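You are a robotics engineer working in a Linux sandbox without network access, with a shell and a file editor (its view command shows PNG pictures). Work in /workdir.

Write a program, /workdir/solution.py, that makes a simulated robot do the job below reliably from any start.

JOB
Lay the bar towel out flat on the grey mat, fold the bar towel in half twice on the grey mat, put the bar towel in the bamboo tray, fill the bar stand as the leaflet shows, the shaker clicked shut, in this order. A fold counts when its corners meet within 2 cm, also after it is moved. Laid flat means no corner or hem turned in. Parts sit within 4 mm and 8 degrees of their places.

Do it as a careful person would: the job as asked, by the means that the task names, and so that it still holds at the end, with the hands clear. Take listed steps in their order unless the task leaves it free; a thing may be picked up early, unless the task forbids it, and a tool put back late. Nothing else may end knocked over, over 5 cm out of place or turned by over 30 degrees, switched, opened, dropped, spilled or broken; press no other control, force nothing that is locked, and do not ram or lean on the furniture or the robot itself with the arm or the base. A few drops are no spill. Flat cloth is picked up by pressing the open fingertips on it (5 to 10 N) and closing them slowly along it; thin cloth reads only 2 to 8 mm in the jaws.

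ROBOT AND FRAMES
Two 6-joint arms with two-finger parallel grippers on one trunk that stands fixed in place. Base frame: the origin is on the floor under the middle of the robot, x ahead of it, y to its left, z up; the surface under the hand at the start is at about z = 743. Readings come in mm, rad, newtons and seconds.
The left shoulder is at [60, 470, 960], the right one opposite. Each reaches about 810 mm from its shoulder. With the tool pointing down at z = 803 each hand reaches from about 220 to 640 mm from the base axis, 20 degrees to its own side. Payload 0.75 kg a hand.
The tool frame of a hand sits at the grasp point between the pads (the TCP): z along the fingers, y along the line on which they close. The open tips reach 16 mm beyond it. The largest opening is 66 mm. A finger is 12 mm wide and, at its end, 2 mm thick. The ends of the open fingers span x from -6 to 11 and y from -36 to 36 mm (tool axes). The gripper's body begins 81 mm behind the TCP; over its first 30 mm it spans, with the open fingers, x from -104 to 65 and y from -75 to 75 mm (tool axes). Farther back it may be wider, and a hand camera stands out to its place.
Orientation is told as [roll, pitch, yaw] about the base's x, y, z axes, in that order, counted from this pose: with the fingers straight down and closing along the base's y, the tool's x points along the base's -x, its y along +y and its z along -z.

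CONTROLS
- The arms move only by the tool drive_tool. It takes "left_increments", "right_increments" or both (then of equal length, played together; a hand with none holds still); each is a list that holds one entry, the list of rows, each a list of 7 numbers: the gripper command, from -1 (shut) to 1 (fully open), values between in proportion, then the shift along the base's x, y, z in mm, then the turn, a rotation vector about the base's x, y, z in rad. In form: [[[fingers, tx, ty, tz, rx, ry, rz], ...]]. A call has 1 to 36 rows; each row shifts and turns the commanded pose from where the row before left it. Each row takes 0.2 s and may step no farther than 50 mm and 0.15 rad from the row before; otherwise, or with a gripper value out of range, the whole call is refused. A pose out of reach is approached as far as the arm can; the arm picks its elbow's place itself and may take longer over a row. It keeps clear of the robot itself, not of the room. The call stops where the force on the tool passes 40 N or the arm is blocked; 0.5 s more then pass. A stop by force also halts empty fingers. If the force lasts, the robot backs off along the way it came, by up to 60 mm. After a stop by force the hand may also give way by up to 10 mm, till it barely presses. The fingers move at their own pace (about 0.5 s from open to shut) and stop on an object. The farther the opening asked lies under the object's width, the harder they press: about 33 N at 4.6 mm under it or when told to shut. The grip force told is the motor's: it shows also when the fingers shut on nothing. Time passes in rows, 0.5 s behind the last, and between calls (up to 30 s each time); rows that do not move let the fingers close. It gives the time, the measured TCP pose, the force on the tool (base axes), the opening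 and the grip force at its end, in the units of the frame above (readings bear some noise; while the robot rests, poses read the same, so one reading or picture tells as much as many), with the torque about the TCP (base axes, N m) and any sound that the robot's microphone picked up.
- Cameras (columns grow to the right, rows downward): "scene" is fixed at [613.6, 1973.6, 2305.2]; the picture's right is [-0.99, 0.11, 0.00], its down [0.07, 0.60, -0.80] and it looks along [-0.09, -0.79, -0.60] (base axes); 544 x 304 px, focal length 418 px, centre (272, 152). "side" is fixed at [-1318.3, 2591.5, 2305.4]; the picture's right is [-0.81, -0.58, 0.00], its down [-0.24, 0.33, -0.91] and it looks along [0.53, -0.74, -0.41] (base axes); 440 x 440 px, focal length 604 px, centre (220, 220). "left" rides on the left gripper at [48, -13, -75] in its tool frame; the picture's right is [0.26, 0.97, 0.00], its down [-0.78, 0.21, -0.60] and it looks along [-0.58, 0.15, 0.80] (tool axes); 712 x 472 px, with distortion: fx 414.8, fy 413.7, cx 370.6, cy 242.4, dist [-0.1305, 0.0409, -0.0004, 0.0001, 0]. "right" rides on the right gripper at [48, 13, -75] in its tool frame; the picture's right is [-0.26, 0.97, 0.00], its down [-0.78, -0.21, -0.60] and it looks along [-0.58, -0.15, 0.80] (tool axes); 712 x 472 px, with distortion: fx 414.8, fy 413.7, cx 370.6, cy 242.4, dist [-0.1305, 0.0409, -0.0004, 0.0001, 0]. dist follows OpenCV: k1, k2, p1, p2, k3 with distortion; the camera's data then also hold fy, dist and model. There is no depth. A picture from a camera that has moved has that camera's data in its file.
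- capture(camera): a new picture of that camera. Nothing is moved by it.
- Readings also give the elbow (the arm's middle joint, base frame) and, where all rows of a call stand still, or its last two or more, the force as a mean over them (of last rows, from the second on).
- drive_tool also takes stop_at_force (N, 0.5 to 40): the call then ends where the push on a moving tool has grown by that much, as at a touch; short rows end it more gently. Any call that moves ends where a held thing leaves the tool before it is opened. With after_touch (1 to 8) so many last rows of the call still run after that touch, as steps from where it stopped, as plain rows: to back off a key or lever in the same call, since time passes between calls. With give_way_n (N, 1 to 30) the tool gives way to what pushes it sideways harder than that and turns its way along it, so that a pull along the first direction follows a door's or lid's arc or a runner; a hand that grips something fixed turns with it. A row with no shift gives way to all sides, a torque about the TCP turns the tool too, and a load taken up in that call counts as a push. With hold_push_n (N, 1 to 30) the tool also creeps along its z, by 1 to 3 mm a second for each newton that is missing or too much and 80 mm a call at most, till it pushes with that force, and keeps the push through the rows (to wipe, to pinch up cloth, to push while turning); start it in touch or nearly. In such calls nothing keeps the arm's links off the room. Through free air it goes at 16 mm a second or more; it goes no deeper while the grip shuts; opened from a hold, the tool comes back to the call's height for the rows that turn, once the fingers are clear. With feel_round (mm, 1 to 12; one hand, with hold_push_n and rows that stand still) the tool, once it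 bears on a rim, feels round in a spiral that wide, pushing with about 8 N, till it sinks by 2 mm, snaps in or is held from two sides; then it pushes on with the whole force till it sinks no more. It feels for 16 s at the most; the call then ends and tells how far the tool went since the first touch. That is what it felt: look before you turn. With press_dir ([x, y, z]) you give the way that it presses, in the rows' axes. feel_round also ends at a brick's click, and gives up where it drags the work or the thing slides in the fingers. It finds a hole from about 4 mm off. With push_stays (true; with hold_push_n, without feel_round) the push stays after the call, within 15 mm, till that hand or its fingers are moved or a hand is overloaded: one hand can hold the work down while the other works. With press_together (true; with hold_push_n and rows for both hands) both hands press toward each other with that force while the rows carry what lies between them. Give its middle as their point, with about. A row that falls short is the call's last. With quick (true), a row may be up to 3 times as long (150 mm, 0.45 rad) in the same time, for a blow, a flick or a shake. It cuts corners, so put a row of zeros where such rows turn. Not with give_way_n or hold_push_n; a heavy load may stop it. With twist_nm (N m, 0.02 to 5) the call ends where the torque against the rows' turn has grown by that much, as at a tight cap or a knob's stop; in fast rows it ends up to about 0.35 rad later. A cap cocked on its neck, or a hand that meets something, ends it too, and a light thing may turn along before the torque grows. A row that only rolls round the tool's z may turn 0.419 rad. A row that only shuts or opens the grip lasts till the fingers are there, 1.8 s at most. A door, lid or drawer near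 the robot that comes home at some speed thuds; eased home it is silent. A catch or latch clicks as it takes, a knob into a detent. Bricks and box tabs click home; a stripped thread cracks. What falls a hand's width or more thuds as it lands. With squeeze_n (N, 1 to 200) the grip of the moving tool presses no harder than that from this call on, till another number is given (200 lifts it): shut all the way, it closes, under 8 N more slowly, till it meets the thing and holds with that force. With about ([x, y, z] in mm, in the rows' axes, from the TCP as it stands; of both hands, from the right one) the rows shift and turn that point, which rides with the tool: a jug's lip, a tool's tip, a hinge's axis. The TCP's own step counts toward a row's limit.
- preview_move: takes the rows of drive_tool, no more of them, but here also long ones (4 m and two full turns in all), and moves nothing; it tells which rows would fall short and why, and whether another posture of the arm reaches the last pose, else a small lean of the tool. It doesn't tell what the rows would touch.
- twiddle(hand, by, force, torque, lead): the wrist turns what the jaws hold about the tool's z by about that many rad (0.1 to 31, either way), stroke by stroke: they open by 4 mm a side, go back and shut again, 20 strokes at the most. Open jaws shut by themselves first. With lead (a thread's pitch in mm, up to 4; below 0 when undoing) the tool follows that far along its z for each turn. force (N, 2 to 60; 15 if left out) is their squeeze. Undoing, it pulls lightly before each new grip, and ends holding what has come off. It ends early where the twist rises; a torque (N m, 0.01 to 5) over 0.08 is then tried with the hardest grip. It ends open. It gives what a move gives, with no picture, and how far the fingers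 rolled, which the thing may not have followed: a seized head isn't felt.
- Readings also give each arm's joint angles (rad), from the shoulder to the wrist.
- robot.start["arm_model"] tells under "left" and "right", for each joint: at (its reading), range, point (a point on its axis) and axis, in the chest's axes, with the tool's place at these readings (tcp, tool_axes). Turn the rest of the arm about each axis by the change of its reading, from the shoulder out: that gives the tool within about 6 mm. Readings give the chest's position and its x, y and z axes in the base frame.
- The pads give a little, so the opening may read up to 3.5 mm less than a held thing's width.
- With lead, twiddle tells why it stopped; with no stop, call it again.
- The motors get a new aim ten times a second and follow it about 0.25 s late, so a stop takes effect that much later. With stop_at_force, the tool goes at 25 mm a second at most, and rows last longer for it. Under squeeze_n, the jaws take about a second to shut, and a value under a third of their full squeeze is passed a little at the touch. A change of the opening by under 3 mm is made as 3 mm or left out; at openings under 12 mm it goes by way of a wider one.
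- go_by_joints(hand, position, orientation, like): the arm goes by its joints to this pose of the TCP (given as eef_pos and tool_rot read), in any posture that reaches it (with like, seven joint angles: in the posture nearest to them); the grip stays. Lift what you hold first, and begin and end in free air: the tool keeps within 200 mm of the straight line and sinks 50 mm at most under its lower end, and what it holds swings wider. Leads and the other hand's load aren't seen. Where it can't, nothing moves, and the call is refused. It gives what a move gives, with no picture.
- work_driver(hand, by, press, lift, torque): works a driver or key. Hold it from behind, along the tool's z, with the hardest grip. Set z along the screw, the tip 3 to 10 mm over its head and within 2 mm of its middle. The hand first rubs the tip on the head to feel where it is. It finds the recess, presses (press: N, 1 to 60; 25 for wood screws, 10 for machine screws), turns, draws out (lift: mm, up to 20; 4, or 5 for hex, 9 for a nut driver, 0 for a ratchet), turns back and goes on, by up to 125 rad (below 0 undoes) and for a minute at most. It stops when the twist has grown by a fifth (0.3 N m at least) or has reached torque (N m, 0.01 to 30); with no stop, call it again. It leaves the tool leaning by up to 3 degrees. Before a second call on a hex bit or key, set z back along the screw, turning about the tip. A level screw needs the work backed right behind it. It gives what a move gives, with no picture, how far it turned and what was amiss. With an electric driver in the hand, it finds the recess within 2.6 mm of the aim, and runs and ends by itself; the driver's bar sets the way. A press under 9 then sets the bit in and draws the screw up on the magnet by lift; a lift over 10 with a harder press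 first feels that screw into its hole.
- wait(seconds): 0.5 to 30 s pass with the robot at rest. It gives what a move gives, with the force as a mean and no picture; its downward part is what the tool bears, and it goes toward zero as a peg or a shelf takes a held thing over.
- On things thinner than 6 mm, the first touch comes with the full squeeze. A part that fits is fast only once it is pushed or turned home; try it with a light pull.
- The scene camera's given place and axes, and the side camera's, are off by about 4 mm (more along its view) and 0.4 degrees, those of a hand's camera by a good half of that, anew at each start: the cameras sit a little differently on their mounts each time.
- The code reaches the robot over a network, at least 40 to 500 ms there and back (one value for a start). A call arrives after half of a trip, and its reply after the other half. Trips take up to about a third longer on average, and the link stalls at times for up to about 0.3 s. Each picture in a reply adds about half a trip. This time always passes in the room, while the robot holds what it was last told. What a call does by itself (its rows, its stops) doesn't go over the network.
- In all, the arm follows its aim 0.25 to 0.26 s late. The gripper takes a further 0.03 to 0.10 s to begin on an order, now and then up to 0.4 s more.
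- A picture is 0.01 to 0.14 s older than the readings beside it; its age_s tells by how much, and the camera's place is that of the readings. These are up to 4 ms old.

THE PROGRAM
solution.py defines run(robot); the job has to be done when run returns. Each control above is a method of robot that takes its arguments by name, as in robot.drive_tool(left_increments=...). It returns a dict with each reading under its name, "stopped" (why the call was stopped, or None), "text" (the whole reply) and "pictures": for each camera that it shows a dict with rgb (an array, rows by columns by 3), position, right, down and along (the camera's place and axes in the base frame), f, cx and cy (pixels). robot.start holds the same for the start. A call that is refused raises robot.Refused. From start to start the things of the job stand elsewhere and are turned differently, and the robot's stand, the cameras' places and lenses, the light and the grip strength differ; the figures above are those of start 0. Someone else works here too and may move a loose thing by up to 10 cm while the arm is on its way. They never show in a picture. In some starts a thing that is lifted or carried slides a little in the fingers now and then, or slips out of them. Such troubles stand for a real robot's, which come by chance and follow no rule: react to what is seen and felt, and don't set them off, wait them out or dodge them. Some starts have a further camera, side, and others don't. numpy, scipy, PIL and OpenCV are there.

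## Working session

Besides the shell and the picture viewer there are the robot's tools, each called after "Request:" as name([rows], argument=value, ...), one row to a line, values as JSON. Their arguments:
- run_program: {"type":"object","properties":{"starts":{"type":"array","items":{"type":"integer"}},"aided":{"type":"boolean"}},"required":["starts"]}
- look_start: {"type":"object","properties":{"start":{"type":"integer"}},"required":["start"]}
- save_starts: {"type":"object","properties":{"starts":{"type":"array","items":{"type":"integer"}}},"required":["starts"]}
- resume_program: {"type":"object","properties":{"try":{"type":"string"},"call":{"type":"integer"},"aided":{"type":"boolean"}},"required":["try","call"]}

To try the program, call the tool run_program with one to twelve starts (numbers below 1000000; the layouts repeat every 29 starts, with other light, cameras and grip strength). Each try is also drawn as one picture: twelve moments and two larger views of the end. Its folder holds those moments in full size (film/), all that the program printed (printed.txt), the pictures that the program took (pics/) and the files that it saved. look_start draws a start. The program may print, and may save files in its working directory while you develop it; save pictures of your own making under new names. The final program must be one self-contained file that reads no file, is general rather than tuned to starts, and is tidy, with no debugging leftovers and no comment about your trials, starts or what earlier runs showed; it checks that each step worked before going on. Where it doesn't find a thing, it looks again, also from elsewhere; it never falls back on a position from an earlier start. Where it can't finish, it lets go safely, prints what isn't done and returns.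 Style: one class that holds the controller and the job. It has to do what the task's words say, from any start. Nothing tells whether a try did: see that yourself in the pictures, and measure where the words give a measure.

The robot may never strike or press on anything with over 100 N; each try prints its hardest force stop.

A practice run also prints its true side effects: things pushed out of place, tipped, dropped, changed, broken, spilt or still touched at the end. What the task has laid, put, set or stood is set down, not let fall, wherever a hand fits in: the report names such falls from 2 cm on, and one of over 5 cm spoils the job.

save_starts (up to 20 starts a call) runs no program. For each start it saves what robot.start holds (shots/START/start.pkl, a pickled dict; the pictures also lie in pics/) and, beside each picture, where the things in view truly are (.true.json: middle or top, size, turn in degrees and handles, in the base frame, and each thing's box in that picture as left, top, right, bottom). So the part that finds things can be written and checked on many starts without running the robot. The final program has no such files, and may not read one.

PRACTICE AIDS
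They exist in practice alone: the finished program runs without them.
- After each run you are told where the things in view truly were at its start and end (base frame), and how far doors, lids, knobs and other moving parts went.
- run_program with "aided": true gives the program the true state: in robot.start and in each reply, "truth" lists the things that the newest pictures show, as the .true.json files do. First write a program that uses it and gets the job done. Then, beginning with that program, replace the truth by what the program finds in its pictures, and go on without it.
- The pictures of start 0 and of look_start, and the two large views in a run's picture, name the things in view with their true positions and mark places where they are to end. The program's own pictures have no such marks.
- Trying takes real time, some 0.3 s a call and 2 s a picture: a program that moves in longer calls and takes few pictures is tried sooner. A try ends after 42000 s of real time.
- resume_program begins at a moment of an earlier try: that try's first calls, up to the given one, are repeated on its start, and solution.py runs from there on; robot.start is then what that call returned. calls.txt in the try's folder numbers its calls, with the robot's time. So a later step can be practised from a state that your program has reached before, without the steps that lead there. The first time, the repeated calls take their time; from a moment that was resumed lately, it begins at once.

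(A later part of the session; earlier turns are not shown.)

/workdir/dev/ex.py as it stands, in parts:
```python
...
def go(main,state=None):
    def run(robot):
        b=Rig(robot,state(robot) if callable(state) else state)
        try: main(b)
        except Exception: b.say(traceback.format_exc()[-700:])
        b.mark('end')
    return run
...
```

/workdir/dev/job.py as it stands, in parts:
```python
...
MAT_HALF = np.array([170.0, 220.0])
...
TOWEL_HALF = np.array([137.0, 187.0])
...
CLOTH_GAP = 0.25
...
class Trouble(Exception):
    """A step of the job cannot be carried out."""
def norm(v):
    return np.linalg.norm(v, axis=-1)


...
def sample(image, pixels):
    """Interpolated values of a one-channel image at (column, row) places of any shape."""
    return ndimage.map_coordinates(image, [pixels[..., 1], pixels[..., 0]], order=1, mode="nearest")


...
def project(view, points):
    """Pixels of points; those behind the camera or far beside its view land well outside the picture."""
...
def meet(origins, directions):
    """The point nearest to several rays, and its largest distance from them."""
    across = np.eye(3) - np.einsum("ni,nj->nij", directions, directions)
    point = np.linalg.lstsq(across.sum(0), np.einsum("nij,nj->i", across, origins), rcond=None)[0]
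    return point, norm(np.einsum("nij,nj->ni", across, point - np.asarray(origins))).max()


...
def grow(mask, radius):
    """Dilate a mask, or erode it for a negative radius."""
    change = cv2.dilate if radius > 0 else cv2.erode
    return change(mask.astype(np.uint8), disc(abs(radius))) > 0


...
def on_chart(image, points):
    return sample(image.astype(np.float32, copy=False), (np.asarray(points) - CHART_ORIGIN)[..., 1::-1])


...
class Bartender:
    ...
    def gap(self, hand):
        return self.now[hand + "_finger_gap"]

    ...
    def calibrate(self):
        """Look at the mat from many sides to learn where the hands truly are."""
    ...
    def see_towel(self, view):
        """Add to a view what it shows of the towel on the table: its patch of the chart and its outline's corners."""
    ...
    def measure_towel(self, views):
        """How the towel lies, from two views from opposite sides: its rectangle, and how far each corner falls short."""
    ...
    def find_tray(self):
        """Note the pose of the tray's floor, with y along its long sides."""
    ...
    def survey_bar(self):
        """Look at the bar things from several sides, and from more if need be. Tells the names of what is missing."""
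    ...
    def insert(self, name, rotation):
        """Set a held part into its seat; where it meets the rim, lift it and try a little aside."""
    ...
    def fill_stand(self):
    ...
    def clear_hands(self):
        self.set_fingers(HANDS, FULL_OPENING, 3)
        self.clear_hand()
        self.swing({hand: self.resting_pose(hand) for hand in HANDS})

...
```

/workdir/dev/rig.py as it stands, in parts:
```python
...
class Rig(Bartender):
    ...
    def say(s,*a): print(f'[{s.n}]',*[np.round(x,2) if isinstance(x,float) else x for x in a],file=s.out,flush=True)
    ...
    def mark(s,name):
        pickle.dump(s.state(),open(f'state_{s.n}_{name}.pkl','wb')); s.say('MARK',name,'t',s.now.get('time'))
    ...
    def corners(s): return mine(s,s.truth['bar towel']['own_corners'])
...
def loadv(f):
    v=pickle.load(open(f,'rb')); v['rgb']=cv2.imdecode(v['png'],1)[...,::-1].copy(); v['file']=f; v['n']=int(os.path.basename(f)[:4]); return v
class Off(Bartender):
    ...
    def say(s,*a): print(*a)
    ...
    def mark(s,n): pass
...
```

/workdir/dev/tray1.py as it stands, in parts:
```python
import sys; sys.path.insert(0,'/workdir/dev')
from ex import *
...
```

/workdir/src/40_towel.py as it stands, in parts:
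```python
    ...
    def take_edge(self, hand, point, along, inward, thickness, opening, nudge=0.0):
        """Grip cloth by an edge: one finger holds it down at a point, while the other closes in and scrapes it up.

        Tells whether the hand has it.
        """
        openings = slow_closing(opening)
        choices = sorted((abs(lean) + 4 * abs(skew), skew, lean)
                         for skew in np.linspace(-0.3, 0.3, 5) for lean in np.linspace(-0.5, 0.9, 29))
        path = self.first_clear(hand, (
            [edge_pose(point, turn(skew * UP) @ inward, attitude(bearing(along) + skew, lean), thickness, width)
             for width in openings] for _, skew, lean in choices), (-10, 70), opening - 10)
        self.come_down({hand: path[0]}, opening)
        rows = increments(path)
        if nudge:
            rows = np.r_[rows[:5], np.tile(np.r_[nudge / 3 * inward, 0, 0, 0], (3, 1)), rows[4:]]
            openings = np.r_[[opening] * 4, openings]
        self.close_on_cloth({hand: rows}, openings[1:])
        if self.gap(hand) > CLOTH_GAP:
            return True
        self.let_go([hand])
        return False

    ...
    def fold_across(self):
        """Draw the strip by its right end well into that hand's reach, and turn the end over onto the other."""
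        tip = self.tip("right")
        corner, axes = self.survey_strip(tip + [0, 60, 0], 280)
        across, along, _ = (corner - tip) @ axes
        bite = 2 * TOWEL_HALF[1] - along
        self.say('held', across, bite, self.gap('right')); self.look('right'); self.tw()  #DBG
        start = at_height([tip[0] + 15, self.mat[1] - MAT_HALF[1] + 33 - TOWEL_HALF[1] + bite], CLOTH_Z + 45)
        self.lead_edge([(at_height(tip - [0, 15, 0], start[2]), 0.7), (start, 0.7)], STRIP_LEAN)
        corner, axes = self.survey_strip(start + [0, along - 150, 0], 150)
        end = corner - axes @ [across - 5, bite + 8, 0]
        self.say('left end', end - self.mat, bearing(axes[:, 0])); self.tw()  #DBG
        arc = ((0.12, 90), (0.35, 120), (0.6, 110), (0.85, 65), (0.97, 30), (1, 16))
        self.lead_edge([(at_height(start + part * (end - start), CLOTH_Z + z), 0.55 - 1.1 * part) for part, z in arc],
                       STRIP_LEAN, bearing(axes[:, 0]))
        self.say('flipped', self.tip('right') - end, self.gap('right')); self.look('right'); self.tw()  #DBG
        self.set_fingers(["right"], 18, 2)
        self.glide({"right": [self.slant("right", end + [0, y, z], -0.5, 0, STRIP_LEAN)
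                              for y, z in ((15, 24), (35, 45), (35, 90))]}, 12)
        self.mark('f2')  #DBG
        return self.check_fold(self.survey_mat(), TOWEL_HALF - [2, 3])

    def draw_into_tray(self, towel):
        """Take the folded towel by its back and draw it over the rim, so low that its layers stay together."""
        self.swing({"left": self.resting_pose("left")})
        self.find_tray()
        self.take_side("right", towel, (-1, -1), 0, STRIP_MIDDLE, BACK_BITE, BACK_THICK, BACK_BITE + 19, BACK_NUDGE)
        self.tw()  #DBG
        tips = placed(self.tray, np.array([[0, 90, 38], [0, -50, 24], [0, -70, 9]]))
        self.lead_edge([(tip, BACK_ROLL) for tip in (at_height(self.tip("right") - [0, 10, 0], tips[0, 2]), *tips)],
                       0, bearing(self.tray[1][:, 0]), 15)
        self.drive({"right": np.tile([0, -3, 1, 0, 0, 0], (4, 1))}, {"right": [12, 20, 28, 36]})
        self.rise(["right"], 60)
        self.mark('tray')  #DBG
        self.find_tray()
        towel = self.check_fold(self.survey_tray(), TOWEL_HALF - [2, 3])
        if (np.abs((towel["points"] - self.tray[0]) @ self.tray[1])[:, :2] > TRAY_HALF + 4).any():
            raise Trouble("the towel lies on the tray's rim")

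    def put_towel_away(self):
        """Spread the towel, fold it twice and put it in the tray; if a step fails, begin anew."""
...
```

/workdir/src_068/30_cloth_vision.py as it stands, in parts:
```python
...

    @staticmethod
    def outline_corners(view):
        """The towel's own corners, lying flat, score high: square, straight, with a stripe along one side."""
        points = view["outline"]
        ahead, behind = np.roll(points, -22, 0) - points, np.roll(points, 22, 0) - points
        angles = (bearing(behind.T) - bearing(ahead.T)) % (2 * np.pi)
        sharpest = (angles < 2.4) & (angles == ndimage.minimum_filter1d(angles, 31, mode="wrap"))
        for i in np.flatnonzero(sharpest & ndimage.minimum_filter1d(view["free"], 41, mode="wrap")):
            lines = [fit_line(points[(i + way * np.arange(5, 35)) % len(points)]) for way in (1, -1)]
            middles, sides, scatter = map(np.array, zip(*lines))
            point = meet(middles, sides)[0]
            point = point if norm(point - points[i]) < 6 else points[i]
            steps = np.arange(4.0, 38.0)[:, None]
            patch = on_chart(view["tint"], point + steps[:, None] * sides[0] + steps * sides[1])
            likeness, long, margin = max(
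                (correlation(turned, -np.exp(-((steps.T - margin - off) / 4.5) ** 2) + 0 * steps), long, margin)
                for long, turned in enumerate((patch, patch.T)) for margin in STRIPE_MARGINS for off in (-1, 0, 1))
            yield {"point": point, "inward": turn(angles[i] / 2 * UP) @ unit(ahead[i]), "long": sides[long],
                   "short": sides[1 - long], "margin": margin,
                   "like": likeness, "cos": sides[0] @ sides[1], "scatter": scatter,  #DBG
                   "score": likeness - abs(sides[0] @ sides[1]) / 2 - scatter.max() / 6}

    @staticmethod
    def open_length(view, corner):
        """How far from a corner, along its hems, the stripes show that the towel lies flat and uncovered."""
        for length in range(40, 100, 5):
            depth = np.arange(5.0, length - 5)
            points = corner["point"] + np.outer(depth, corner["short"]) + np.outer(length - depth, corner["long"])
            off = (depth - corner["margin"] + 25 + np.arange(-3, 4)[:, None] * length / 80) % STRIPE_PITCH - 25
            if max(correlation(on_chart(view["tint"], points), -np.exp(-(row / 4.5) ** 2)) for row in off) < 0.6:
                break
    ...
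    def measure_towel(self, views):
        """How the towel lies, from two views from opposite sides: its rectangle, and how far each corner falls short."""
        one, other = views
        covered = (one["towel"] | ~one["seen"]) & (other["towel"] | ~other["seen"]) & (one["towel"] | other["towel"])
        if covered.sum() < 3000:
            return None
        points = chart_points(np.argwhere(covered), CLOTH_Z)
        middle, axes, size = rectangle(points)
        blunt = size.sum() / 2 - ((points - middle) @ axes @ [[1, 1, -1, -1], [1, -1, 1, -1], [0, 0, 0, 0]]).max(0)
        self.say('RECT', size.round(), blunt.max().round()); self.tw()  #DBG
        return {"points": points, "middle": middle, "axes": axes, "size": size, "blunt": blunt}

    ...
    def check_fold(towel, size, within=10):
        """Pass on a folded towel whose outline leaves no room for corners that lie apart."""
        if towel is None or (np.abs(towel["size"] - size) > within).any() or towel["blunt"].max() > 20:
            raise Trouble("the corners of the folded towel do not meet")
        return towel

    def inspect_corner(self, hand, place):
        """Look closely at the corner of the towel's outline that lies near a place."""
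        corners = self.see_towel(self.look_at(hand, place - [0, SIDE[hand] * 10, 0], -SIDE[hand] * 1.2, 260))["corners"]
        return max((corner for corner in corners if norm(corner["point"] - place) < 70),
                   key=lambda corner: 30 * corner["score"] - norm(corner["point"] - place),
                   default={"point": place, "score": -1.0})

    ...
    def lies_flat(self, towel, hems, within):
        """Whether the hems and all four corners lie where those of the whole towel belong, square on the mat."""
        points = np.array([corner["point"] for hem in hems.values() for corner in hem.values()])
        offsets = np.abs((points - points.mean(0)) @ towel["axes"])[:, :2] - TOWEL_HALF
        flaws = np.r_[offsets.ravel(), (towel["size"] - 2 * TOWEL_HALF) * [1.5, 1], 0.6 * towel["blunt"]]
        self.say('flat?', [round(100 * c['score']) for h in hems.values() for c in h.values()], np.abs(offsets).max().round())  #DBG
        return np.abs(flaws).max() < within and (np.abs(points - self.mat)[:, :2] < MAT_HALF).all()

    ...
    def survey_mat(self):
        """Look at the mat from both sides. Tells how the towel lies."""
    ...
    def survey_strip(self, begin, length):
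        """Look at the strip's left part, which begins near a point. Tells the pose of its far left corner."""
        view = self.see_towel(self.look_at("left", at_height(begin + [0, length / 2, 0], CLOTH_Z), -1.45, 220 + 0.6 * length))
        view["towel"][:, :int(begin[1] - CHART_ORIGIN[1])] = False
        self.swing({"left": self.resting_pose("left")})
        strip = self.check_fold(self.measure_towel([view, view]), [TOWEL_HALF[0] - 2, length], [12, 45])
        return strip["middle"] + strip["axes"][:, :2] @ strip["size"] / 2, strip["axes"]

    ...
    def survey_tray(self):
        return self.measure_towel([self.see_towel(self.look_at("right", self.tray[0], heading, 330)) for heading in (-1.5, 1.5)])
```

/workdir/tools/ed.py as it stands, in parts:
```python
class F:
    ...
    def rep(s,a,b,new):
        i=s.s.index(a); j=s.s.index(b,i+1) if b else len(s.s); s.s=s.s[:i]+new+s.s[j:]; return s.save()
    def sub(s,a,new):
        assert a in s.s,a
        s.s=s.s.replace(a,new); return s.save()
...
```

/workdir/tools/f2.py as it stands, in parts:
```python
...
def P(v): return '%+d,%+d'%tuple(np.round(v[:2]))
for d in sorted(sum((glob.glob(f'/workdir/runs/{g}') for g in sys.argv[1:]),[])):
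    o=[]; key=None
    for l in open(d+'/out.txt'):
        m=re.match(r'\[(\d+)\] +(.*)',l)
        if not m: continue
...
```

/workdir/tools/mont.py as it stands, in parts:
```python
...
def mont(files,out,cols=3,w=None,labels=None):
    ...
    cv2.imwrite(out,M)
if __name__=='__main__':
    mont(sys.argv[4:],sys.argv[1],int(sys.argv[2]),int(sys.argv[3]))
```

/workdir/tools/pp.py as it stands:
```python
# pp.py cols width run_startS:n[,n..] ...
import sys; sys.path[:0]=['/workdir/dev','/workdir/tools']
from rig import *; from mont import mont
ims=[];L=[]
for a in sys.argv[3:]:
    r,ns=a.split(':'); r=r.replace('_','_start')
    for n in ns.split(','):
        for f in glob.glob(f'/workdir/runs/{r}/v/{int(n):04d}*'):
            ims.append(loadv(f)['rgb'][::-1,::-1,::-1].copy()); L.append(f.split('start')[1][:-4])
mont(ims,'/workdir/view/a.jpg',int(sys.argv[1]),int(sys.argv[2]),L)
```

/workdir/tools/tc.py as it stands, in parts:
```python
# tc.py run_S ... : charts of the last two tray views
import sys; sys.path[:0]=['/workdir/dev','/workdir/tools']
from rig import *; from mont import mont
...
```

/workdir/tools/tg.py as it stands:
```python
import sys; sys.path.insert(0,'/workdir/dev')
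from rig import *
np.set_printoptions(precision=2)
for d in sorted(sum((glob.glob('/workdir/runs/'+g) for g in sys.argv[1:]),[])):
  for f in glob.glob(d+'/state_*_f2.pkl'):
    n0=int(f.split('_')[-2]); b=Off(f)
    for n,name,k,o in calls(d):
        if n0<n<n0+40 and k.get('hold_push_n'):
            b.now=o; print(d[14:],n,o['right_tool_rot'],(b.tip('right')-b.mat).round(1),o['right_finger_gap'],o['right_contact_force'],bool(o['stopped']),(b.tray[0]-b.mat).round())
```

```bash
cd /workdir && cat runs/0{78,79,80}_start63/out.txt | grep -v -e MARK -e TRUE -e 'tray 0' | cut -c1-200
```

```text
[64] {'BACK_NUDGE': 10}
[67] RECT [137. 184.] 7.0
[67] mat -2,+3 -2,+0 -1,-3 | bottom [0. 0. 0.] gap 66.0
[77] pinch {'right': 11.1}
[78] grip -1,+3 +0,-2 +1,-7 | bottom [-0. -1.  0.] gap 11.1
[80] drawn +0,+2 +1,-4 +1,-6 | bottom [   4. -315.    4.] gap 11.2
[88] RECT [136. 184.] 5.0
[88] tray +0,+1 +1,-4 +1,-6 | bottom [   4. -315.    4.] gap 66.0
[64] {'BACK_NUDGE': 18}
[67] RECT [137. 184.] 7.0
[67] mat -2,+3 -2,+0 -1,-3 | bottom [0. 0. 0.] gap 66.0
[77] pinch {'right': 10.5}
[78] grip -2,+3 +0,+0 +0,-4 | bottom [0. 0. 0.] gap 10.5
[80] drawn +0,+1 +0,-4 +0,-6 | bottom [  20. -318.    3.] gap 10.5
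[88] RECT [136. 186.] 5.0
[88] tray +0,+1 +0,-4 +0,-7 | bottom [  20. -320.    3.] gap 65.6
[64] {'BACK_NUDGE': 0, 'BACK_THICK': 5, 'PINCH_FORCE': 8, 'S': [(2, 50), (2, 50)]}
[67] RECT [137. 184.] 7.0
[67] mat -2,+3 -2,+0 -1,-3 | bottom [0. 0. 0.] gap 66.0
[77] pinch {'right': 2.0}
[78] grip -1,+2 -1,+0 +6,-20 | bottom [-1.  0.  0.] gap 2.0
[80] drawn +0,+1 -5,-1 +16,-36 | bottom [   3. -293.    3.] gap 2.0
[88] RECT [146. 185.] 28.0
[88] the corners of the folded towel do not meet
[88] tray +0,+1 -5,-1 +17,-36 | bottom [   4. -294.    3.] gap 66.0
[92] stroke [-17.8  36.1   0. ] [-10.9  35.4  -8.5] 4.82 None
[95] stroked +0,+1 -6,-1 +17,-36 | bottom [  -0. -291.    3.] gap 66.0
[99] stroke [-17.8  36.1   0. ] [-11.8  37.   -8.1] 6.58 None
[102] stroked +0,+1 -6,-1 +17,-36 | bottom [  -0. -291.    3.] gap 66.0
```

```bash
cd /workdir
python3 tools/tg.py '06[78]_*' | cut -c1-150; python3 tools/pp.py 3 520 078_63:78,80,86 080_63:86,95,102
```

```text
067_start29 165 [0.351, 0.009, 0.0] [ -72.2 -187.8    3.6] 6.3 [-4.7, -8.0, 12.3] False [ -66. -381.    3.]
067_start30 165 [0.366, 0.012, 0.024] [ -77.4 -193.1    2.3] 4.9 [-6.6, -7.8, 12.5] False [ -65. -413.    3.]
067_start32 164 [0.335, -0.007, 0.131] [ -75.5 -197.1    5. ] 0.0 [-4.5, -7.2, 9.6] False [ -79. -406.    3.]
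067_start32 173 [0.319, 0.02, 0.103] [ -78.  -212.6    1. ] 14.3 [-8.7, -24.6, 7.2] False [ -79. -406.    3.]
067_start33 173 [0.372, -0.04, 0.054] [ -35.5 -187.8    3. ] 7.7 [-6.2, -9.3, 12.9] False [ -61. -429.    3.]
067_start43 219 [0.309, -0.007, 0.125] [ -73.8 -191.9    2.5] 4.5 [-4.7, -7.8, 13.6] False [ -65. -429.    3.]
068_start45 174 [0.349, 0.003, 0.042] [ -72.6 -171.3    2. ] 4.2 [-3.1, -4.8, 5.4] False [ -58. -380.    3.]
068_start46 168 [0.377, 0.031, 0.122] [ -38.1 -172.4    2.4] 6.4 [-3.7, -7.0, 9.1] False [ -70. -429.    3.]
068_start47 166 [0.314, -0.051, 0.192] [ -65.1 -173.     2.6] 4.3 [-5.3, -7.0, 11.5] False [ -72. -405.    3.]
068_start48 169 [0.335, -0.014, 0.086] [ -67.5 -166.7    3.4] 4.3 [-4.2, -5.7, 7.0] False [ -59. -385.    3.]
068_start64 167 [0.316, -0.044, 0.122] [ -30.1 -163.9    3.3] 6.0 [-1.6, -5.3, 9.7] False [ -83. -419.    3.]
068_start65 167 [0.356, 0.031, 0.077] [ -30.4 -168.6    3.3] 6.9 [-2.2, -5.4, 7.4] False [ -73. -399.    3.]
068_start66 194 [0.344, 0.031, 0.035] [ -79.1 -170.7    1.5] 6.6 [-5.0, -5.5, 8.4] False [ -57. -420.    3.]
```

View /workdir/view/a.jpg

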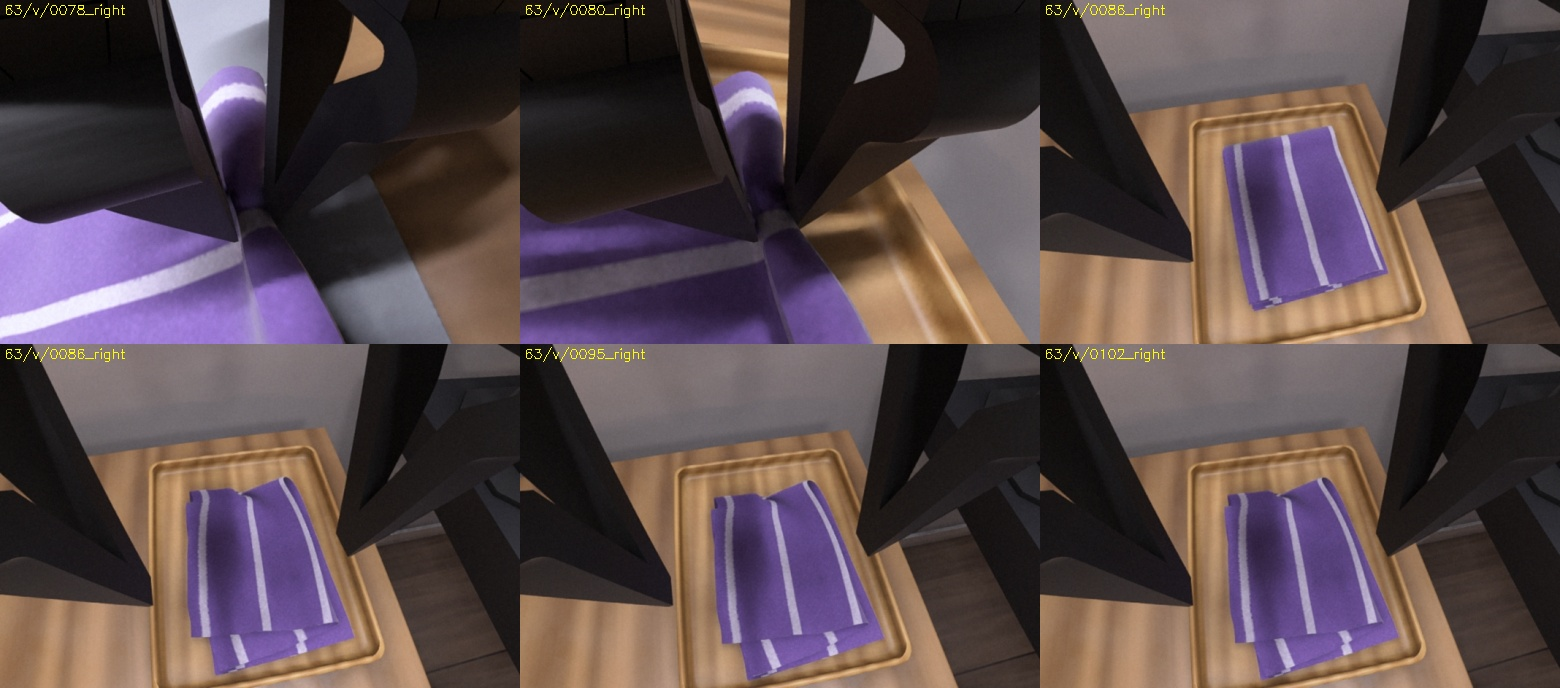

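```bash
cd /workdir && cat > tools/sk.py <<'E'
# sk.py GLOB..: each lay: gaps, yaw, offsets, verdict
import sys,re,glob,numpy as np
for d in sorted(sum((glob.glob(f'/workdir/runs/{g}') for g in sys.argv[1:]),[])):
    g={}; st=0; o=''; kind='W'
    for l in open(d+'/out.txt'):
        m=re.match(r'\[(\d+)\] +(.*)',l)
        if not m: continue
        t=m[2]; a=t.split()
        if a[0]=='pinch': g.update(eval(t[6:]))
        if a[0]=='hem': kind='h%+d'%int(a[1])
        if a[0]=='flap': kind='W%+d'%int(a[1])
        if a[:2]==['MARK','laid']: st=1; o+=f"\n{d.split('runs/')[1].replace('_start','_')}:{m[1]} {kind} gaps {g['left']} {g['right']}"
        if a[0]=='TRUE' and st==1:
            C=np.array(eval(t[5:t.index(']]')+2]),float); st=2
            K=C[[(C@[w,s,0]).argmax() for w in(-1,1) for s in(1,-1)]]
            v=K[2]-K[3]; o+=' yaw %+.0f'%np.degrees(np.arctan2(-v[0],v[1]))+' mid %+d,%+d'%tuple(K.mean(0)[:2])+' sides L%d R%d N%d F%d'%tuple(np.linalg.norm((K[i]-K[j])[:2]) for i,j in((0,2),(1,3),(0,1),(2,3)))+' out %d,%d'%tuple((np.abs(K[:,:2])-[170,220]).max(0))+' open '+a[-2]
        if a[0]=='flat?' and st==2: o+=' '+t[6:]; st=3
        if a[:2]==['MARK','flat']: o+=' OK'
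    print(o,end='')
print()
E
python3 tools/sk.py '06[78]_*'
```

```text
067_29:110 W+1 gaps 1.9 2.8 yaw -1 mid -17,+3 sides L274 R266 N373 F377 out -16,-27 open 0.98 [83, 62, 84, 83] 9.0 OK
067_30:110 W+1 gaps 1.6 2.0 yaw +0 mid -27,-1 sides L270 R276 N367 F378 out -5,-27 open 0.98 [85, 84, 80, 80] 5.0 OK
067_32:110 W+1 gaps 1.8 2.3 yaw +1 mid -18,+9 sides L276 R271 N373 F375 out -9,-21 open 0.99 [88, 81, 80, 82] 3.0 OK
067_33:119 W+1 gaps 1.8 2.4 yaw -0 mid +6,-15 sides L275 R268 N366 F377 out -27,-15 open 0.98 [77, 45, 82, 78] 10.0 OK
067_37:137 W+1 gaps 2.0 2.8 yaw -15 mid -51,+26 sides L276 R210 N327 F338 out 14,-25 open 0.78 [80, -61, 85, 81] 58.0
067_37:223 W+1 gaps 1.8 2.7
067_39:117 W+1 gaps 2.4 2.1 yaw +5 mid -49,+1 sides L230 R272 N330 F376 out 11,-25 open 0.9 [58, 87, 85, 87] 36.0
067_39:147 h+1 gaps 2.1 1.0 yaw +3 mid -40,-11 sides L249 R273 N369 F359 out 4,-26 open 0.98 [19, 75, -100, 81] 14.0
067_39:177 h-1 gaps 1.8 1.8 yaw +4 mid -27,-18 sides L241 R274 N364 F346 out -11,-24 open 0.92 [71, 79, -23, 82] 25.0
067_39:207 h-1 gaps 1.8 0.7
067_41:193 W-1 gaps 1.8 1.8
067_43:165 W-1 gaps 1.8 1.8 yaw -1 mid -22,-8 sides L270 R274 N371 F371 out -6,-19 open 0.99 [86, 85, 80, 85] 6.0 OK
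067_44:110 W+1 gaps 1.8 1.6 yaw +1 mid +7,-2 sides L274 R261 N352 F373 out -27,-25 open 0.98 [86, 21, 83, 80] 24.0
067_44:149 h+1 gaps 2.1 1.3 yaw +2 mid +4,+6 sides L276 R275 N361 F373 out -20,-22 open 0.98 [-22, 84, 85, 68] 8.0 OK
068_45:116 W+1 gaps 1.9 1.6 yaw -0 mid -16,-11 sides L277 R264 N374 F374 out -13,-21 open 1.0 [82, 65, 84, 79] 6.0 OK
068_46:109 W+1 gaps 1.9 1.9 yaw +1 mid -3,+8 sides L276 R273 N369 F373 out -26,-22 open 1.0 [82, 85, 83, 77] 4.0 OK
068_47:109 W+1 gaps 1.7 2.0 yaw +2 mid -16,-14 sides L266 R268 N355 F377 out -16,-21 open 1.0 [-32, 74, 81, 83] 12.0 OK
068_48:109 W+1 gaps 7.6 1.7 yaw -3 mid -21,+1 sides L276 R273 N373 F375 out -4,-26 open 1.0 [87, 85, 83, 81] 3.0 OK
068_60:109 W+1 gaps 1.0 2.7 yaw -2 mid -29,-18 sides L266 R252 N369 F377 out -11,-10 open 0.95 [84, -26, 78, 81] 16.0
068_60:139 h+1 gaps 2.0 2.0 yaw -1 mid -18,-19 sides L275 R271 N371 F377 out -14,-9 open 0.99 [69, 79, 78, 80] 5.0 OK
068_63:109 W+1 gaps 1.9 1.7 yaw +6 mid -35,+21 sides L267 R275 N339 F377 out 15,2 open 0.95 [54, 81, 88, 83] 17.0
068_63:139 h+1 gaps 2.6 2.0 yaw -6 mid -37,-13 sides L273 R268 N351 F362 out 19,-13 open 0.96 [80, 24, 85, 87] 14.0
068_64:109 W+1 gaps 1.8 1.6 yaw +1 mid +10,-17 sides L272 R270 N370 F373 out -21,-17 open 0.99 [85, 63, 80, 83] 6.0 OK
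068_65:109 W+1 gaps 1.7 1.5 yaw +1 mid +4,-17 sides L273 R271 N371 F375 out -26,-15 open 1.0 [84, 71, 82, 84] 7.0 OK
068_66:135 W+1 gaps 1.8 1.8 yaw -0 mid -17,+11 sides L275 R271 N374 F373 out -15,-19 open 0.98 [83, 85, 82, 78] 2.0 OK
```

```bash
cd /workdir && cat > tools/topc.py <<'E'
# top-corner check on the tray and mat views
import sys; sys.path[:0]=['/workdir/dev','/workdir/tools']
from rig import *; from mont import mont
def patches(view,towel):
    across,along=np.mgrid[25:90,0:115]
    points=towel['middle']+np.dstack([across,along])@towel['axes'].T[:2]
    return on_chart(view['tint'],points),on_chart(view['towel'],points)>0.5
def short(view,towel):
    tint,inside=patches(view,towel)
    cloth=np.median(tint[inside])
    white=np.clip(1-tint/cloth,0,1)*grow(inside,-2)
    white=ndimage.uniform_filter1d(white,5,0)
    track=[white[:,:8].mean(1).argmax()]*6
    level=white[track[0],:8].mean()
    for v in range(6,white.shape[1]):
        lo=max(track[-5]-2,0); u=lo+white[lo:track[-5]+3,v].argmax()
        if white[u,v]<0.6*level: break
        track.append(u)
    return np.flatnonzero(inside[max(track[-1]-5,0):].any(0)).max()-len(track),track,white
if __name__=='__main__':
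  ims=[];L=[]
  for d in sorted(sum((glob.glob('/workdir/runs/'+g) for g in sys.argv[2:]),[])):
    txt=open(d+'/out.txt').read().split('\n'); s=d.split('start')[1]
    ns=[int(l[1:l.index(']')]) for l in txt if 'RECT' in l and abs(float(l.split('[')[2].split()[0])-140)<25 and abs(float(l.split('[')[2].split(']')[0].split()[1])-190)<20]
    if not ns: continue
    b=Off(sorted(glob.glob(f'/workdir/runs/*_start{s}/state_*_cal.pkl'))[-1]); b.say=lambda*a:None
    for n in ns:
        fs=sorted(f for f in glob.glob(d+'/v/*') if int(os.path.basename(f)[:4])<=n)[-2:]
        vs=[b.see_towel(loadv(f)) for f in fs]; b.truth=vs[1]['truth']; C=b.corners()
        if norm(C[:,None]-C).max()>100: continue
        if (C[0,1]<b.mat[1]-220)!=(sys.argv[1]=='tray'): continue
        t=b.measure_towel(vs); r=[short(v,t) for v in vs]
        K=(C-t['middle'])@t['axes']; K=K[np.argsort(K[:,2])]
        print(d[14:],n,t['size'].round(),'short',[x[0] for x in r],'true d',int(norm(C[:,None]-C).max()),(K[:,:2]-t['size']/2).round().astype(int).tolist())
        row=[]
        for v,(sh,tr,w) in zip(vs,r):
            across,along=np.mgrid[-75:90,0:115]; P=t['middle']+np.dstack([across,along])@t['axes'].T[:2]
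            im=np.dstack([sample(v['rgb'][...,k].astype(np.float32),project(v,P)) for k in(2,1,0)]).astype(np.uint8)
            for j,u in enumerate(tr): im[u+100,j]=(0,0,255)
            row.append(im)
        ims.append(cv2.resize(np.hstack(row),None,fx=2,fy=2)); L.append(d[14:].replace('start','')+' %d'%norm(C[:,None]-C).max())
  mont(ims,'/workdir/view/a.jpg',5,330,L)
E
python3 tools/topc.py tray '06[78]_*' '07[689]_*' '080_*'
```

```text
067_start29 175 [133. 185.] short [np.int64(2), np.int64(3)] true d 13 [[1, -9], [-2, -1], [0, -14], [-2, -5]]
067_start30 175 [135. 181.] short [np.int64(2), np.int64(4)] true d 7 [[0, -6], [-5, -5], [-3, 1], [-5, -3]]
067_start32 183 [158. 189.] short [np.int64(5), np.int64(6)] true d 60 [[-21, -3], [14, -43], [-19, -3], [-26, 2]]
067_start33 183 [132. 181.] short [np.int64(2), np.int64(2)] true d 5 [[-1, 1], [1, -3], [-2, 2], [-2, 0]]
067_start43 229 [133. 181.] short [np.int64(4), np.int64(9)] true d 57 [[0, -4], [-50, -32], [-11, -7], [-2, -10]]
068_start45 184 [136. 183.] short [np.int64(3), np.int64(3)] true d 10 [[0, -7], [-4, 2], [0, -7], [-4, -1]]
068_start46 178 [137. 183.] short [np.int64(4), np.int64(3)] true d 13 [[1, -13], [-4, -1], [2, -12], [-6, -2]]
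068_start47 176 [138. 183.] short [np.int64(4), np.int64(4)] true d 11 [[0, -9], [1, -9], [-4, 1], [-6, 0]]
068_start48 179 [135. 183.] short [np.int64(3), np.int64(3)] true d 11 [[0, -9], [0, -11], [-3, 0], [-4, -5]]
068_start64 177 [133. 184.] short [np.int64(5), np.int64(3)] true d 13 [[2, -9], [-1, -13], [-1, 0], [-1, -1]]
068_start65 177 [134. 184.] short [np.int64(3), np.int64(3)] true d 10 [[-1, -7], [0, -10], [0, 0], [-2, -2]]
068_start66 204 [138. 183.] short [np.int64(2), np.int64(3)] true d 17 [[1, -9], [-10, 3], [0, -12], [-10, 0]]
076_start63 88 [140. 192.] short [np.int64(35), np.int64(32)] true d 37 [[-6, 0], [-5, 0], [4, -36], [-13, -4]]
078_start63 88 [136. 184.] short [np.int64(8), np.int64(4)] true d 10 [[-2, 0], [-2, -2], [0, -6], [0, -8]]
079_start63 88 [137. 186.] short [np.int64(9), np.int64(2)] true d 11 [[-3, -1], [-2, -2], [-2, -7], [-2, -10]]
080_start63 88 [146. 185.] short [np.int64(35), np.int64(36)] true d 41 [[-10, 0], [-9, -1], [7, -38], [-14, -3]]
```

View /workdir/view/a.jpg

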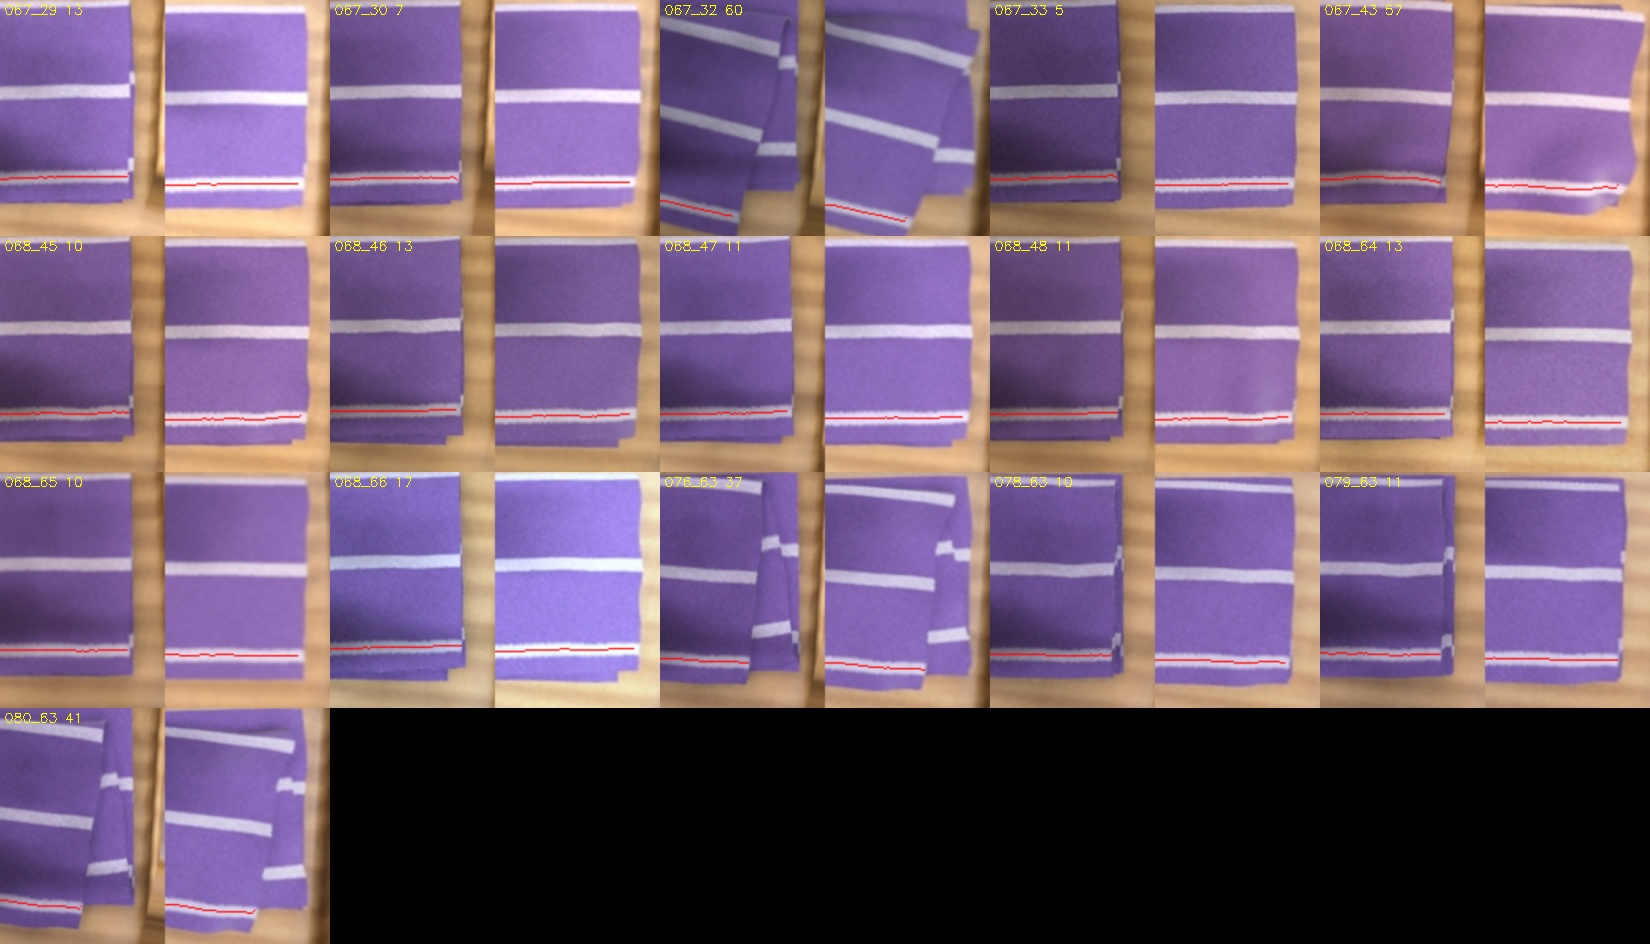

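```bash
cd /workdir && python3 tools/topc.py mat '06[78]_*' '076_*' | cut -c1-160; for s in 067_start43 067_start29 068_start66 068_start47; do grep -A12 'left end' runs/$s/out.txt | grep -e TRUE -e flipped -e 'left end'| cut -c1-170; done; ls runs/067_start43/v | tail -12
```

```text
067_start29 156 [130. 183.] short [np.int64(10), np.int64(4)] true d 17 [[-1, -7], [-3, 3], [-1, -15], [-1, -4]]
067_start30 156 [134. 180.] short [np.int64(5), np.int64(4)] true d 9 [[0, -7], [-7, -4], [-4, 3], [-5, -1]]
067_start32 155 [133. 182.] short [np.int64(9), np.int64(4)] true d 10 [[-1, -1], [1, -4], [-2, 0], [-5, 4]]
067_start33 164 [132. 183.] short [np.int64(10), np.int64(4)] true d 15 [[0, -7], [-4, 2], [2, -12], [-2, -4]]
067_start43 210 [132. 180.] short [np.int64(17), np.int64(10)] true d 61 [[-1, 2], [-16, 0], [-9, -5], [-55, -27]]
068_start45 165 [133. 179.] short [np.int64(6), np.int64(4)] true d 10 [[2, -4], [-2, 4], [2, -5], [-1, 1]]
068_start46 159 [135. 178.] short [np.int64(5), np.int64(4)] true d 14 [[0, -6], [-6, 5], [2, -7], [-8, 2]]
068_start47 157 [133. 183.] short [np.int64(5), np.int64(4)] true d 10 [[0, -6], [1, -6], [-5, 2], [-5, 0]]
068_start48 160 [132. 183.] short [np.int64(8), np.int64(4)] true d 16 [[0, -11], [-1, 1], [1, -15], [-1, -6]]
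068_start60 188 [133. 195.] short [np.int64(50), np.int64(36)] true d 42 [[-14, -10], [1, -33], [-5, 6], [-32, -25]]
068_start64 158 [133. 183.] short [np.int64(6), np.int64(4)] true d 19 [[-1, -12], [-3, 1], [-4, -18], [-2, -2]]
068_start65 158 [134. 184.] short [np.int64(7), np.int64(4)] true d 17 [[0, 0], [2, -13], [2, -17], [-1, -3]]
068_start66 185 [133. 182.] short [np.int64(6), np.int64(4)] true d 20 [[2, -10], [-8, 4], [2, -14], [-9, -1]]
076_start63 67 [137. 184.] short [np.int64(11), np.int64(3)] true d 9 [[-1, -1], [-4, 2], [-4, -1], [-3, -5]]
[203] left end [-98.7 -50.3   1. ] 0.08
[203]    TRUE [[-37, -22, 4], [-22, -18, 1], [2, -388, 36], [1, -389, 38]] 0.5 804.0 
[204] flipped [ 1.5  2.6 21.8] 2.4
[205]    TRUE [[-37, -21, 3], [-22, -18, 1], [-33, -25, 7], [-74, -51, 5]] 0.26 789.0 
[210]    TRUE [[-37, -21, 3], [-22, -18, 1], [-29, -26, 3], [-74, -51, 4]] 0.26 767.0 
[220]    TRUE [[-36, -23, 3], [-21, -20, 1], [-28, -29, 4], [-73, -52, 4]] 0.25 778.0 
[149] left end [-98.4 -59.2   1. ] 0.06
[149]    TRUE [[-22, -32, 8], [-23, -23, 1], [-1, -396, 31], [-3, -400, 35]] 0.49 809.0 
[150] flipped [ 1.4  2.6 21.2] 2.2
[151]    TRUE [[-22, -31, 7], [-23, -23, 1], [-25, -22, 20], [-31, -16, 16]] 0.25 789.0 
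[156]    TRUE [[-22, -31, 2], [-23, -23, 1], [-23, -20, 4], [-26, -14, 1]] 0.27 764.0 
[166]    TRUE [[-22, -31, 2], [-23, -23, 1], [-23, -20, 4], [-26, -14, 1]] 0.25 777.0 
[178] left end [-84.  -45.2   1. ] 0.05
[178]    TRUE [[-20, -10, 2], [-22, -6, 1], [-8, -378, 38], [-7, -380, 43]] 0.5 813.0 
[179] flipped [ 0.5  1.7 20.5] 2.1
[180]    TRUE [[-20, -10, 2], [-22, -6, 1], [-34, -4, 28], [-33, 0, 27]] 0.25 795.0 
[185]    TRUE [[-20, -10, 2], [-21, -6, 1], [-32, 2, 4], [-32, 7, 1]] 0.27 763.0 
[195]    TRUE [[-19, -12, 2], [-21, -7, 1], [-29, -2, 4], [-30, 4, 1]] 0.25 778.0 
[150] left end [-73.6 -45.5   1. ] 0.06
[150]    TRUE [[-13, -5, 2], [-14, -5, 1], [6, -374, 44], [7, -373, 45]] 0.49 811.0 
[151] flipped [-0.7  0.3 23.6] 2.0
[152]    TRUE [[-13, -5, 2], [-14, -6, 1], [-19, -8, 37], [-23, -1, 28]] 0.26 799.0 
[157]    TRUE [[-12, -5, 2], [-13, -5, 1], [-19, 1, 5], [-19, 3, 2]] 0.27 762.0 
[167]    TRUE [[-12, -7, 2], [-14, -6, 1], [-19, -1, 4], [-18, 2, 2]] 0.25 779.0 
0176_right.pkl
0197_left.pkl
0199_right.pkl
0202_left.pkl
0205_right.pkl
0209_left.pkl
0210_right.pkl
0213_right.pkl
0215_right.pkl
0225_right.pkl
0227_right.pkl
0229_right.pkl
```

```bash
cd /workdir && python3 - <<'E'
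import sys; sys.path.insert(0,'tools')
from ed import F
f=F('30_cloth_vision.py')
if 'top_shortfall' not in f.s:
    f.sub('"size": size, "blunt": blunt}','"size": size, "blunt": blunt, "views": views}')
    f.rep("    @staticmethod\n    def check_fold","    def inspect_corner",'''    @staticmethod
    def check_outline(towel, size, within):
        """Pass on a folded towel whose outline leaves no room for corners that lie apart."""
        if towel is None or (np.abs(towel["size"] - size) > within).any() or towel["blunt"].max() > 20:
            raise Trouble("the corners of the folded towel do not meet")
        return towel

    @staticmethod
    def top_shortfall(view, towel):
        """How far before the folded towel's open end the outer stripe of its top layer breaks off."""
        points = towel["middle"] + np.dstack(np.mgrid[25:90, 0:115]) @ towel["axes"].T[:2]
        tint, inside = on_chart(view["tint"], points), grow(on_chart(view["towel"], points) > 0.5, -2)
        white = ndimage.uniform_filter1d(np.clip(1 - tint / np.percentile(tint, 80), 0, 1) * inside, 5, 0)
        track = [white[:, 3].argmax()] * 6
        for column in white.T[6:]:
            low = max(track[-5] - 2, 0)
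            if column[low:low + 5].max() < 0.6 * white[track[0], 3]:
                break
            track.append(low + column[low:low + 5].argmax())
        return towel["size"][1] / 2 - len(track)

    def check_folds(self, towel):
        """Pass on a twice folded towel whose corners meet."""
        self.check_outline(towel, TOWEL_HALF - [2, 3], 12)
        self.say('short', [round(self.top_shortfall(view, towel)) for view in towel["views"]])  #DBG
        if min(self.top_shortfall(view, towel) for view in towel["views"]) > 14:
            raise Trouble("the top layer of the folded towel falls short")
        return towel

''')
    f.sub("strip = self.check_fold(","strip = self.check_outline(")
    f.sub("(np.abs(points - self.mat)[:, :2] < MAT_HALF).all()","(np.abs(points - self.mat)[:, :2] < MAT_HALF + 10).all()")
f=F('40_towel.py')
if 'check_folds' not in f.s:
    f.sub("self.check_fold(self.survey_mat(), TOWEL_HALF - [2, 3])","self.check_folds(self.survey_mat())")
    f.sub("self.check_fold(self.survey_tray(), TOWEL_HALF - [2, 3])","self.check_folds(self.survey_tray())")
E
python3 tools/build.py; sed -i "s/'short',\[x\[0\] for x in r\]/'short',[round(b.top_shortfall(v,t)) for v in vs]/" tools/topc.py; python3 tools/topc.py mat '06[78]_*' '076_*' | cut -c1-160;  python3 tools/topc.py tray '06[78]_*' '07[689]_*' '080_*' | cut -c1-160
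```

```text
067_start29 156 [130. 183.] short [9, 4] true d 17 [[-1, -7], [-3, 3], [-1, -15], [-1, -4]]
067_start30 156 [134. 180.] short [3, -1] true d 9 [[0, -7], [-7, -4], [-4, 3], [-5, -1]]
067_start32 155 [133. 182.] short [9, -2] true d 10 [[-1, -1], [1, -4], [-2, 0], [-5, 4]]
067_start33 164 [132. 183.] short [8, 2] true d 15 [[0, -7], [-4, 2], [2, -12], [-2, -4]]
067_start43 210 [132. 180.] short [16, -4] true d 61 [[-1, 2], [-16, 0], [-9, -5], [-55, -27]]
068_start45 165 [133. 179.] short [4, -4] true d 10 [[2, -4], [-2, 4], [2, -5], [-1, 1]]
068_start46 159 [135. 178.] short [4, -2] true d 14 [[0, -6], [-6, 5], [2, -7], [-8, 2]]
068_start47 157 [133. 183.] short [3, 0] true d 10 [[0, -6], [1, -6], [-5, 2], [-5, 0]]
068_start48 160 [132. 183.] short [8, 4] true d 16 [[0, -11], [-1, 1], [1, -15], [-1, -6]]
068_start60 188 [133. 195.] short [45, 28] true d 42 [[-14, -10], [1, -33], [-5, 6], [-32, -25]]
068_start64 158 [133. 183.] short [4, 2] true d 19 [[-1, -12], [-3, 1], [-4, -18], [-2, -2]]
068_start65 158 [134. 184.] short [6, 5] true d 17 [[0, 0], [2, -13], [2, -17], [-1, -3]]
068_start66 185 [133. 182.] short [1, 0] true d 20 [[2, -10], [-8, 4], [2, -14], [-9, -1]]
076_start63 67 [137. 184.] short [11, 0] true d 9 [[-1, -1], [-4, 2], [-4, -1], [-3, -5]]
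067_start29 175 [133. 185.] short [2, -1] true d 13 [[1, -9], [-2, -1], [0, -14], [-2, -5]]
067_start30 175 [135. 181.] short [2, -3] true d 7 [[0, -6], [-5, -5], [-3, 1], [-5, -3]]
067_start32 183 [158. 189.] short [44, 38] true d 60 [[-21, -3], [14, -43], [-19, -3], [-26, 2]]
067_start33 183 [132. 181.] short [1, -3] true d 5 [[-1, 1], [1, -3], [-2, 2], [-2, 0]]
067_start43 229 [133. 181.] short [7, -2] true d 57 [[0, -4], [-50, -32], [-11, -7], [-2, -10]]
068_start45 184 [136. 183.] short [2, -3] true d 10 [[0, -7], [-4, 2], [0, -7], [-4, -1]]
068_start46 178 [137. 183.] short [3, -3] true d 13 [[1, -13], [-4, -1], [2, -12], [-6, -2]]
068_start47 176 [138. 183.] short [3, -4] true d 11 [[0, -9], [1, -9], [-4, 1], [-6, 0]]
068_start48 179 [135. 183.] short [3, -1] true d 11 [[0, -9], [0, -11], [-3, 0], [-4, -5]]
068_start64 177 [133. 184.] short [5, -3] true d 13 [[2, -9], [-1, -13], [-1, 0], [-1, -1]]
068_start65 177 [134. 184.] short [3, -1] true d 10 [[-1, -7], [0, -10], [0, 0], [-2, -2]]
068_start66 204 [138. 183.] short [0, -5] true d 17 [[1, -9], [-10, 3], [0, -12], [-10, 0]]
076_start63 88 [140. 192.] short [34, 26] true d 37 [[-6, 0], [-5, 0], [4, -36], [-13, -4]]
078_start63 88 [136. 184.] short [7, 1] true d 10 [[-2, 0], [-2, -2], [0, -6], [0, -8]]
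079_start63 88 [137. 186.] short [9, 0] true d 11 [[-3, -1], [-2, -2], [-2, -7], [-2, -10]]
080_start63 88 [146. 185.] short [35, 29] true d 41 [[-10, 0], [-9, -1], [7, -38], [-14, -3]]
```

```bash
cd /workdir && python3 - <<'E'
import sys; sys.path.insert(0,'tools')
from ed import F
F('30_cloth_vision.py').sub('if min(self.top_shortfall(view, towel) for view in towel["views"]) > 14:','if np.mean([self.top_shortfall(view, towel) for view in towel["views"]]) > 13:')
f=F('40_towel.py')
f.sub("        if self.gap(hand) > CLOTH_GAP:\n            return True","        if self.gap(hand) > 0.22 * thickness:\n            return True")
f.sub("        Tells whether the hand has it.\n","        A nudge inward first makes the back of a fold rear up. Tells whether the hand has all layers.\n")
E
python3 tools/build.py
cat > dev/full.py <<'E'
import sys; sys.path.insert(0,'/workdir/dev')
from ex import *
import job
job.TOWEL_TRIES=2; job.SPREAD_TRIES=8
def main(b):
    b.calibrate(); b.say(b.survey_bar()); b.find_tray(); b.mark('cal')
    try: b.put_towel_away(); b.say('DONE')
    except Trouble as e: b.say('TOWEL FAILED',e)
    b.mark('bar'); b.fill_stand(); b.say('BAR DONE'); b.clear_hands()
run=go(main)
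E
cp dev/full.py solution.py
```

```text
(no output)
```

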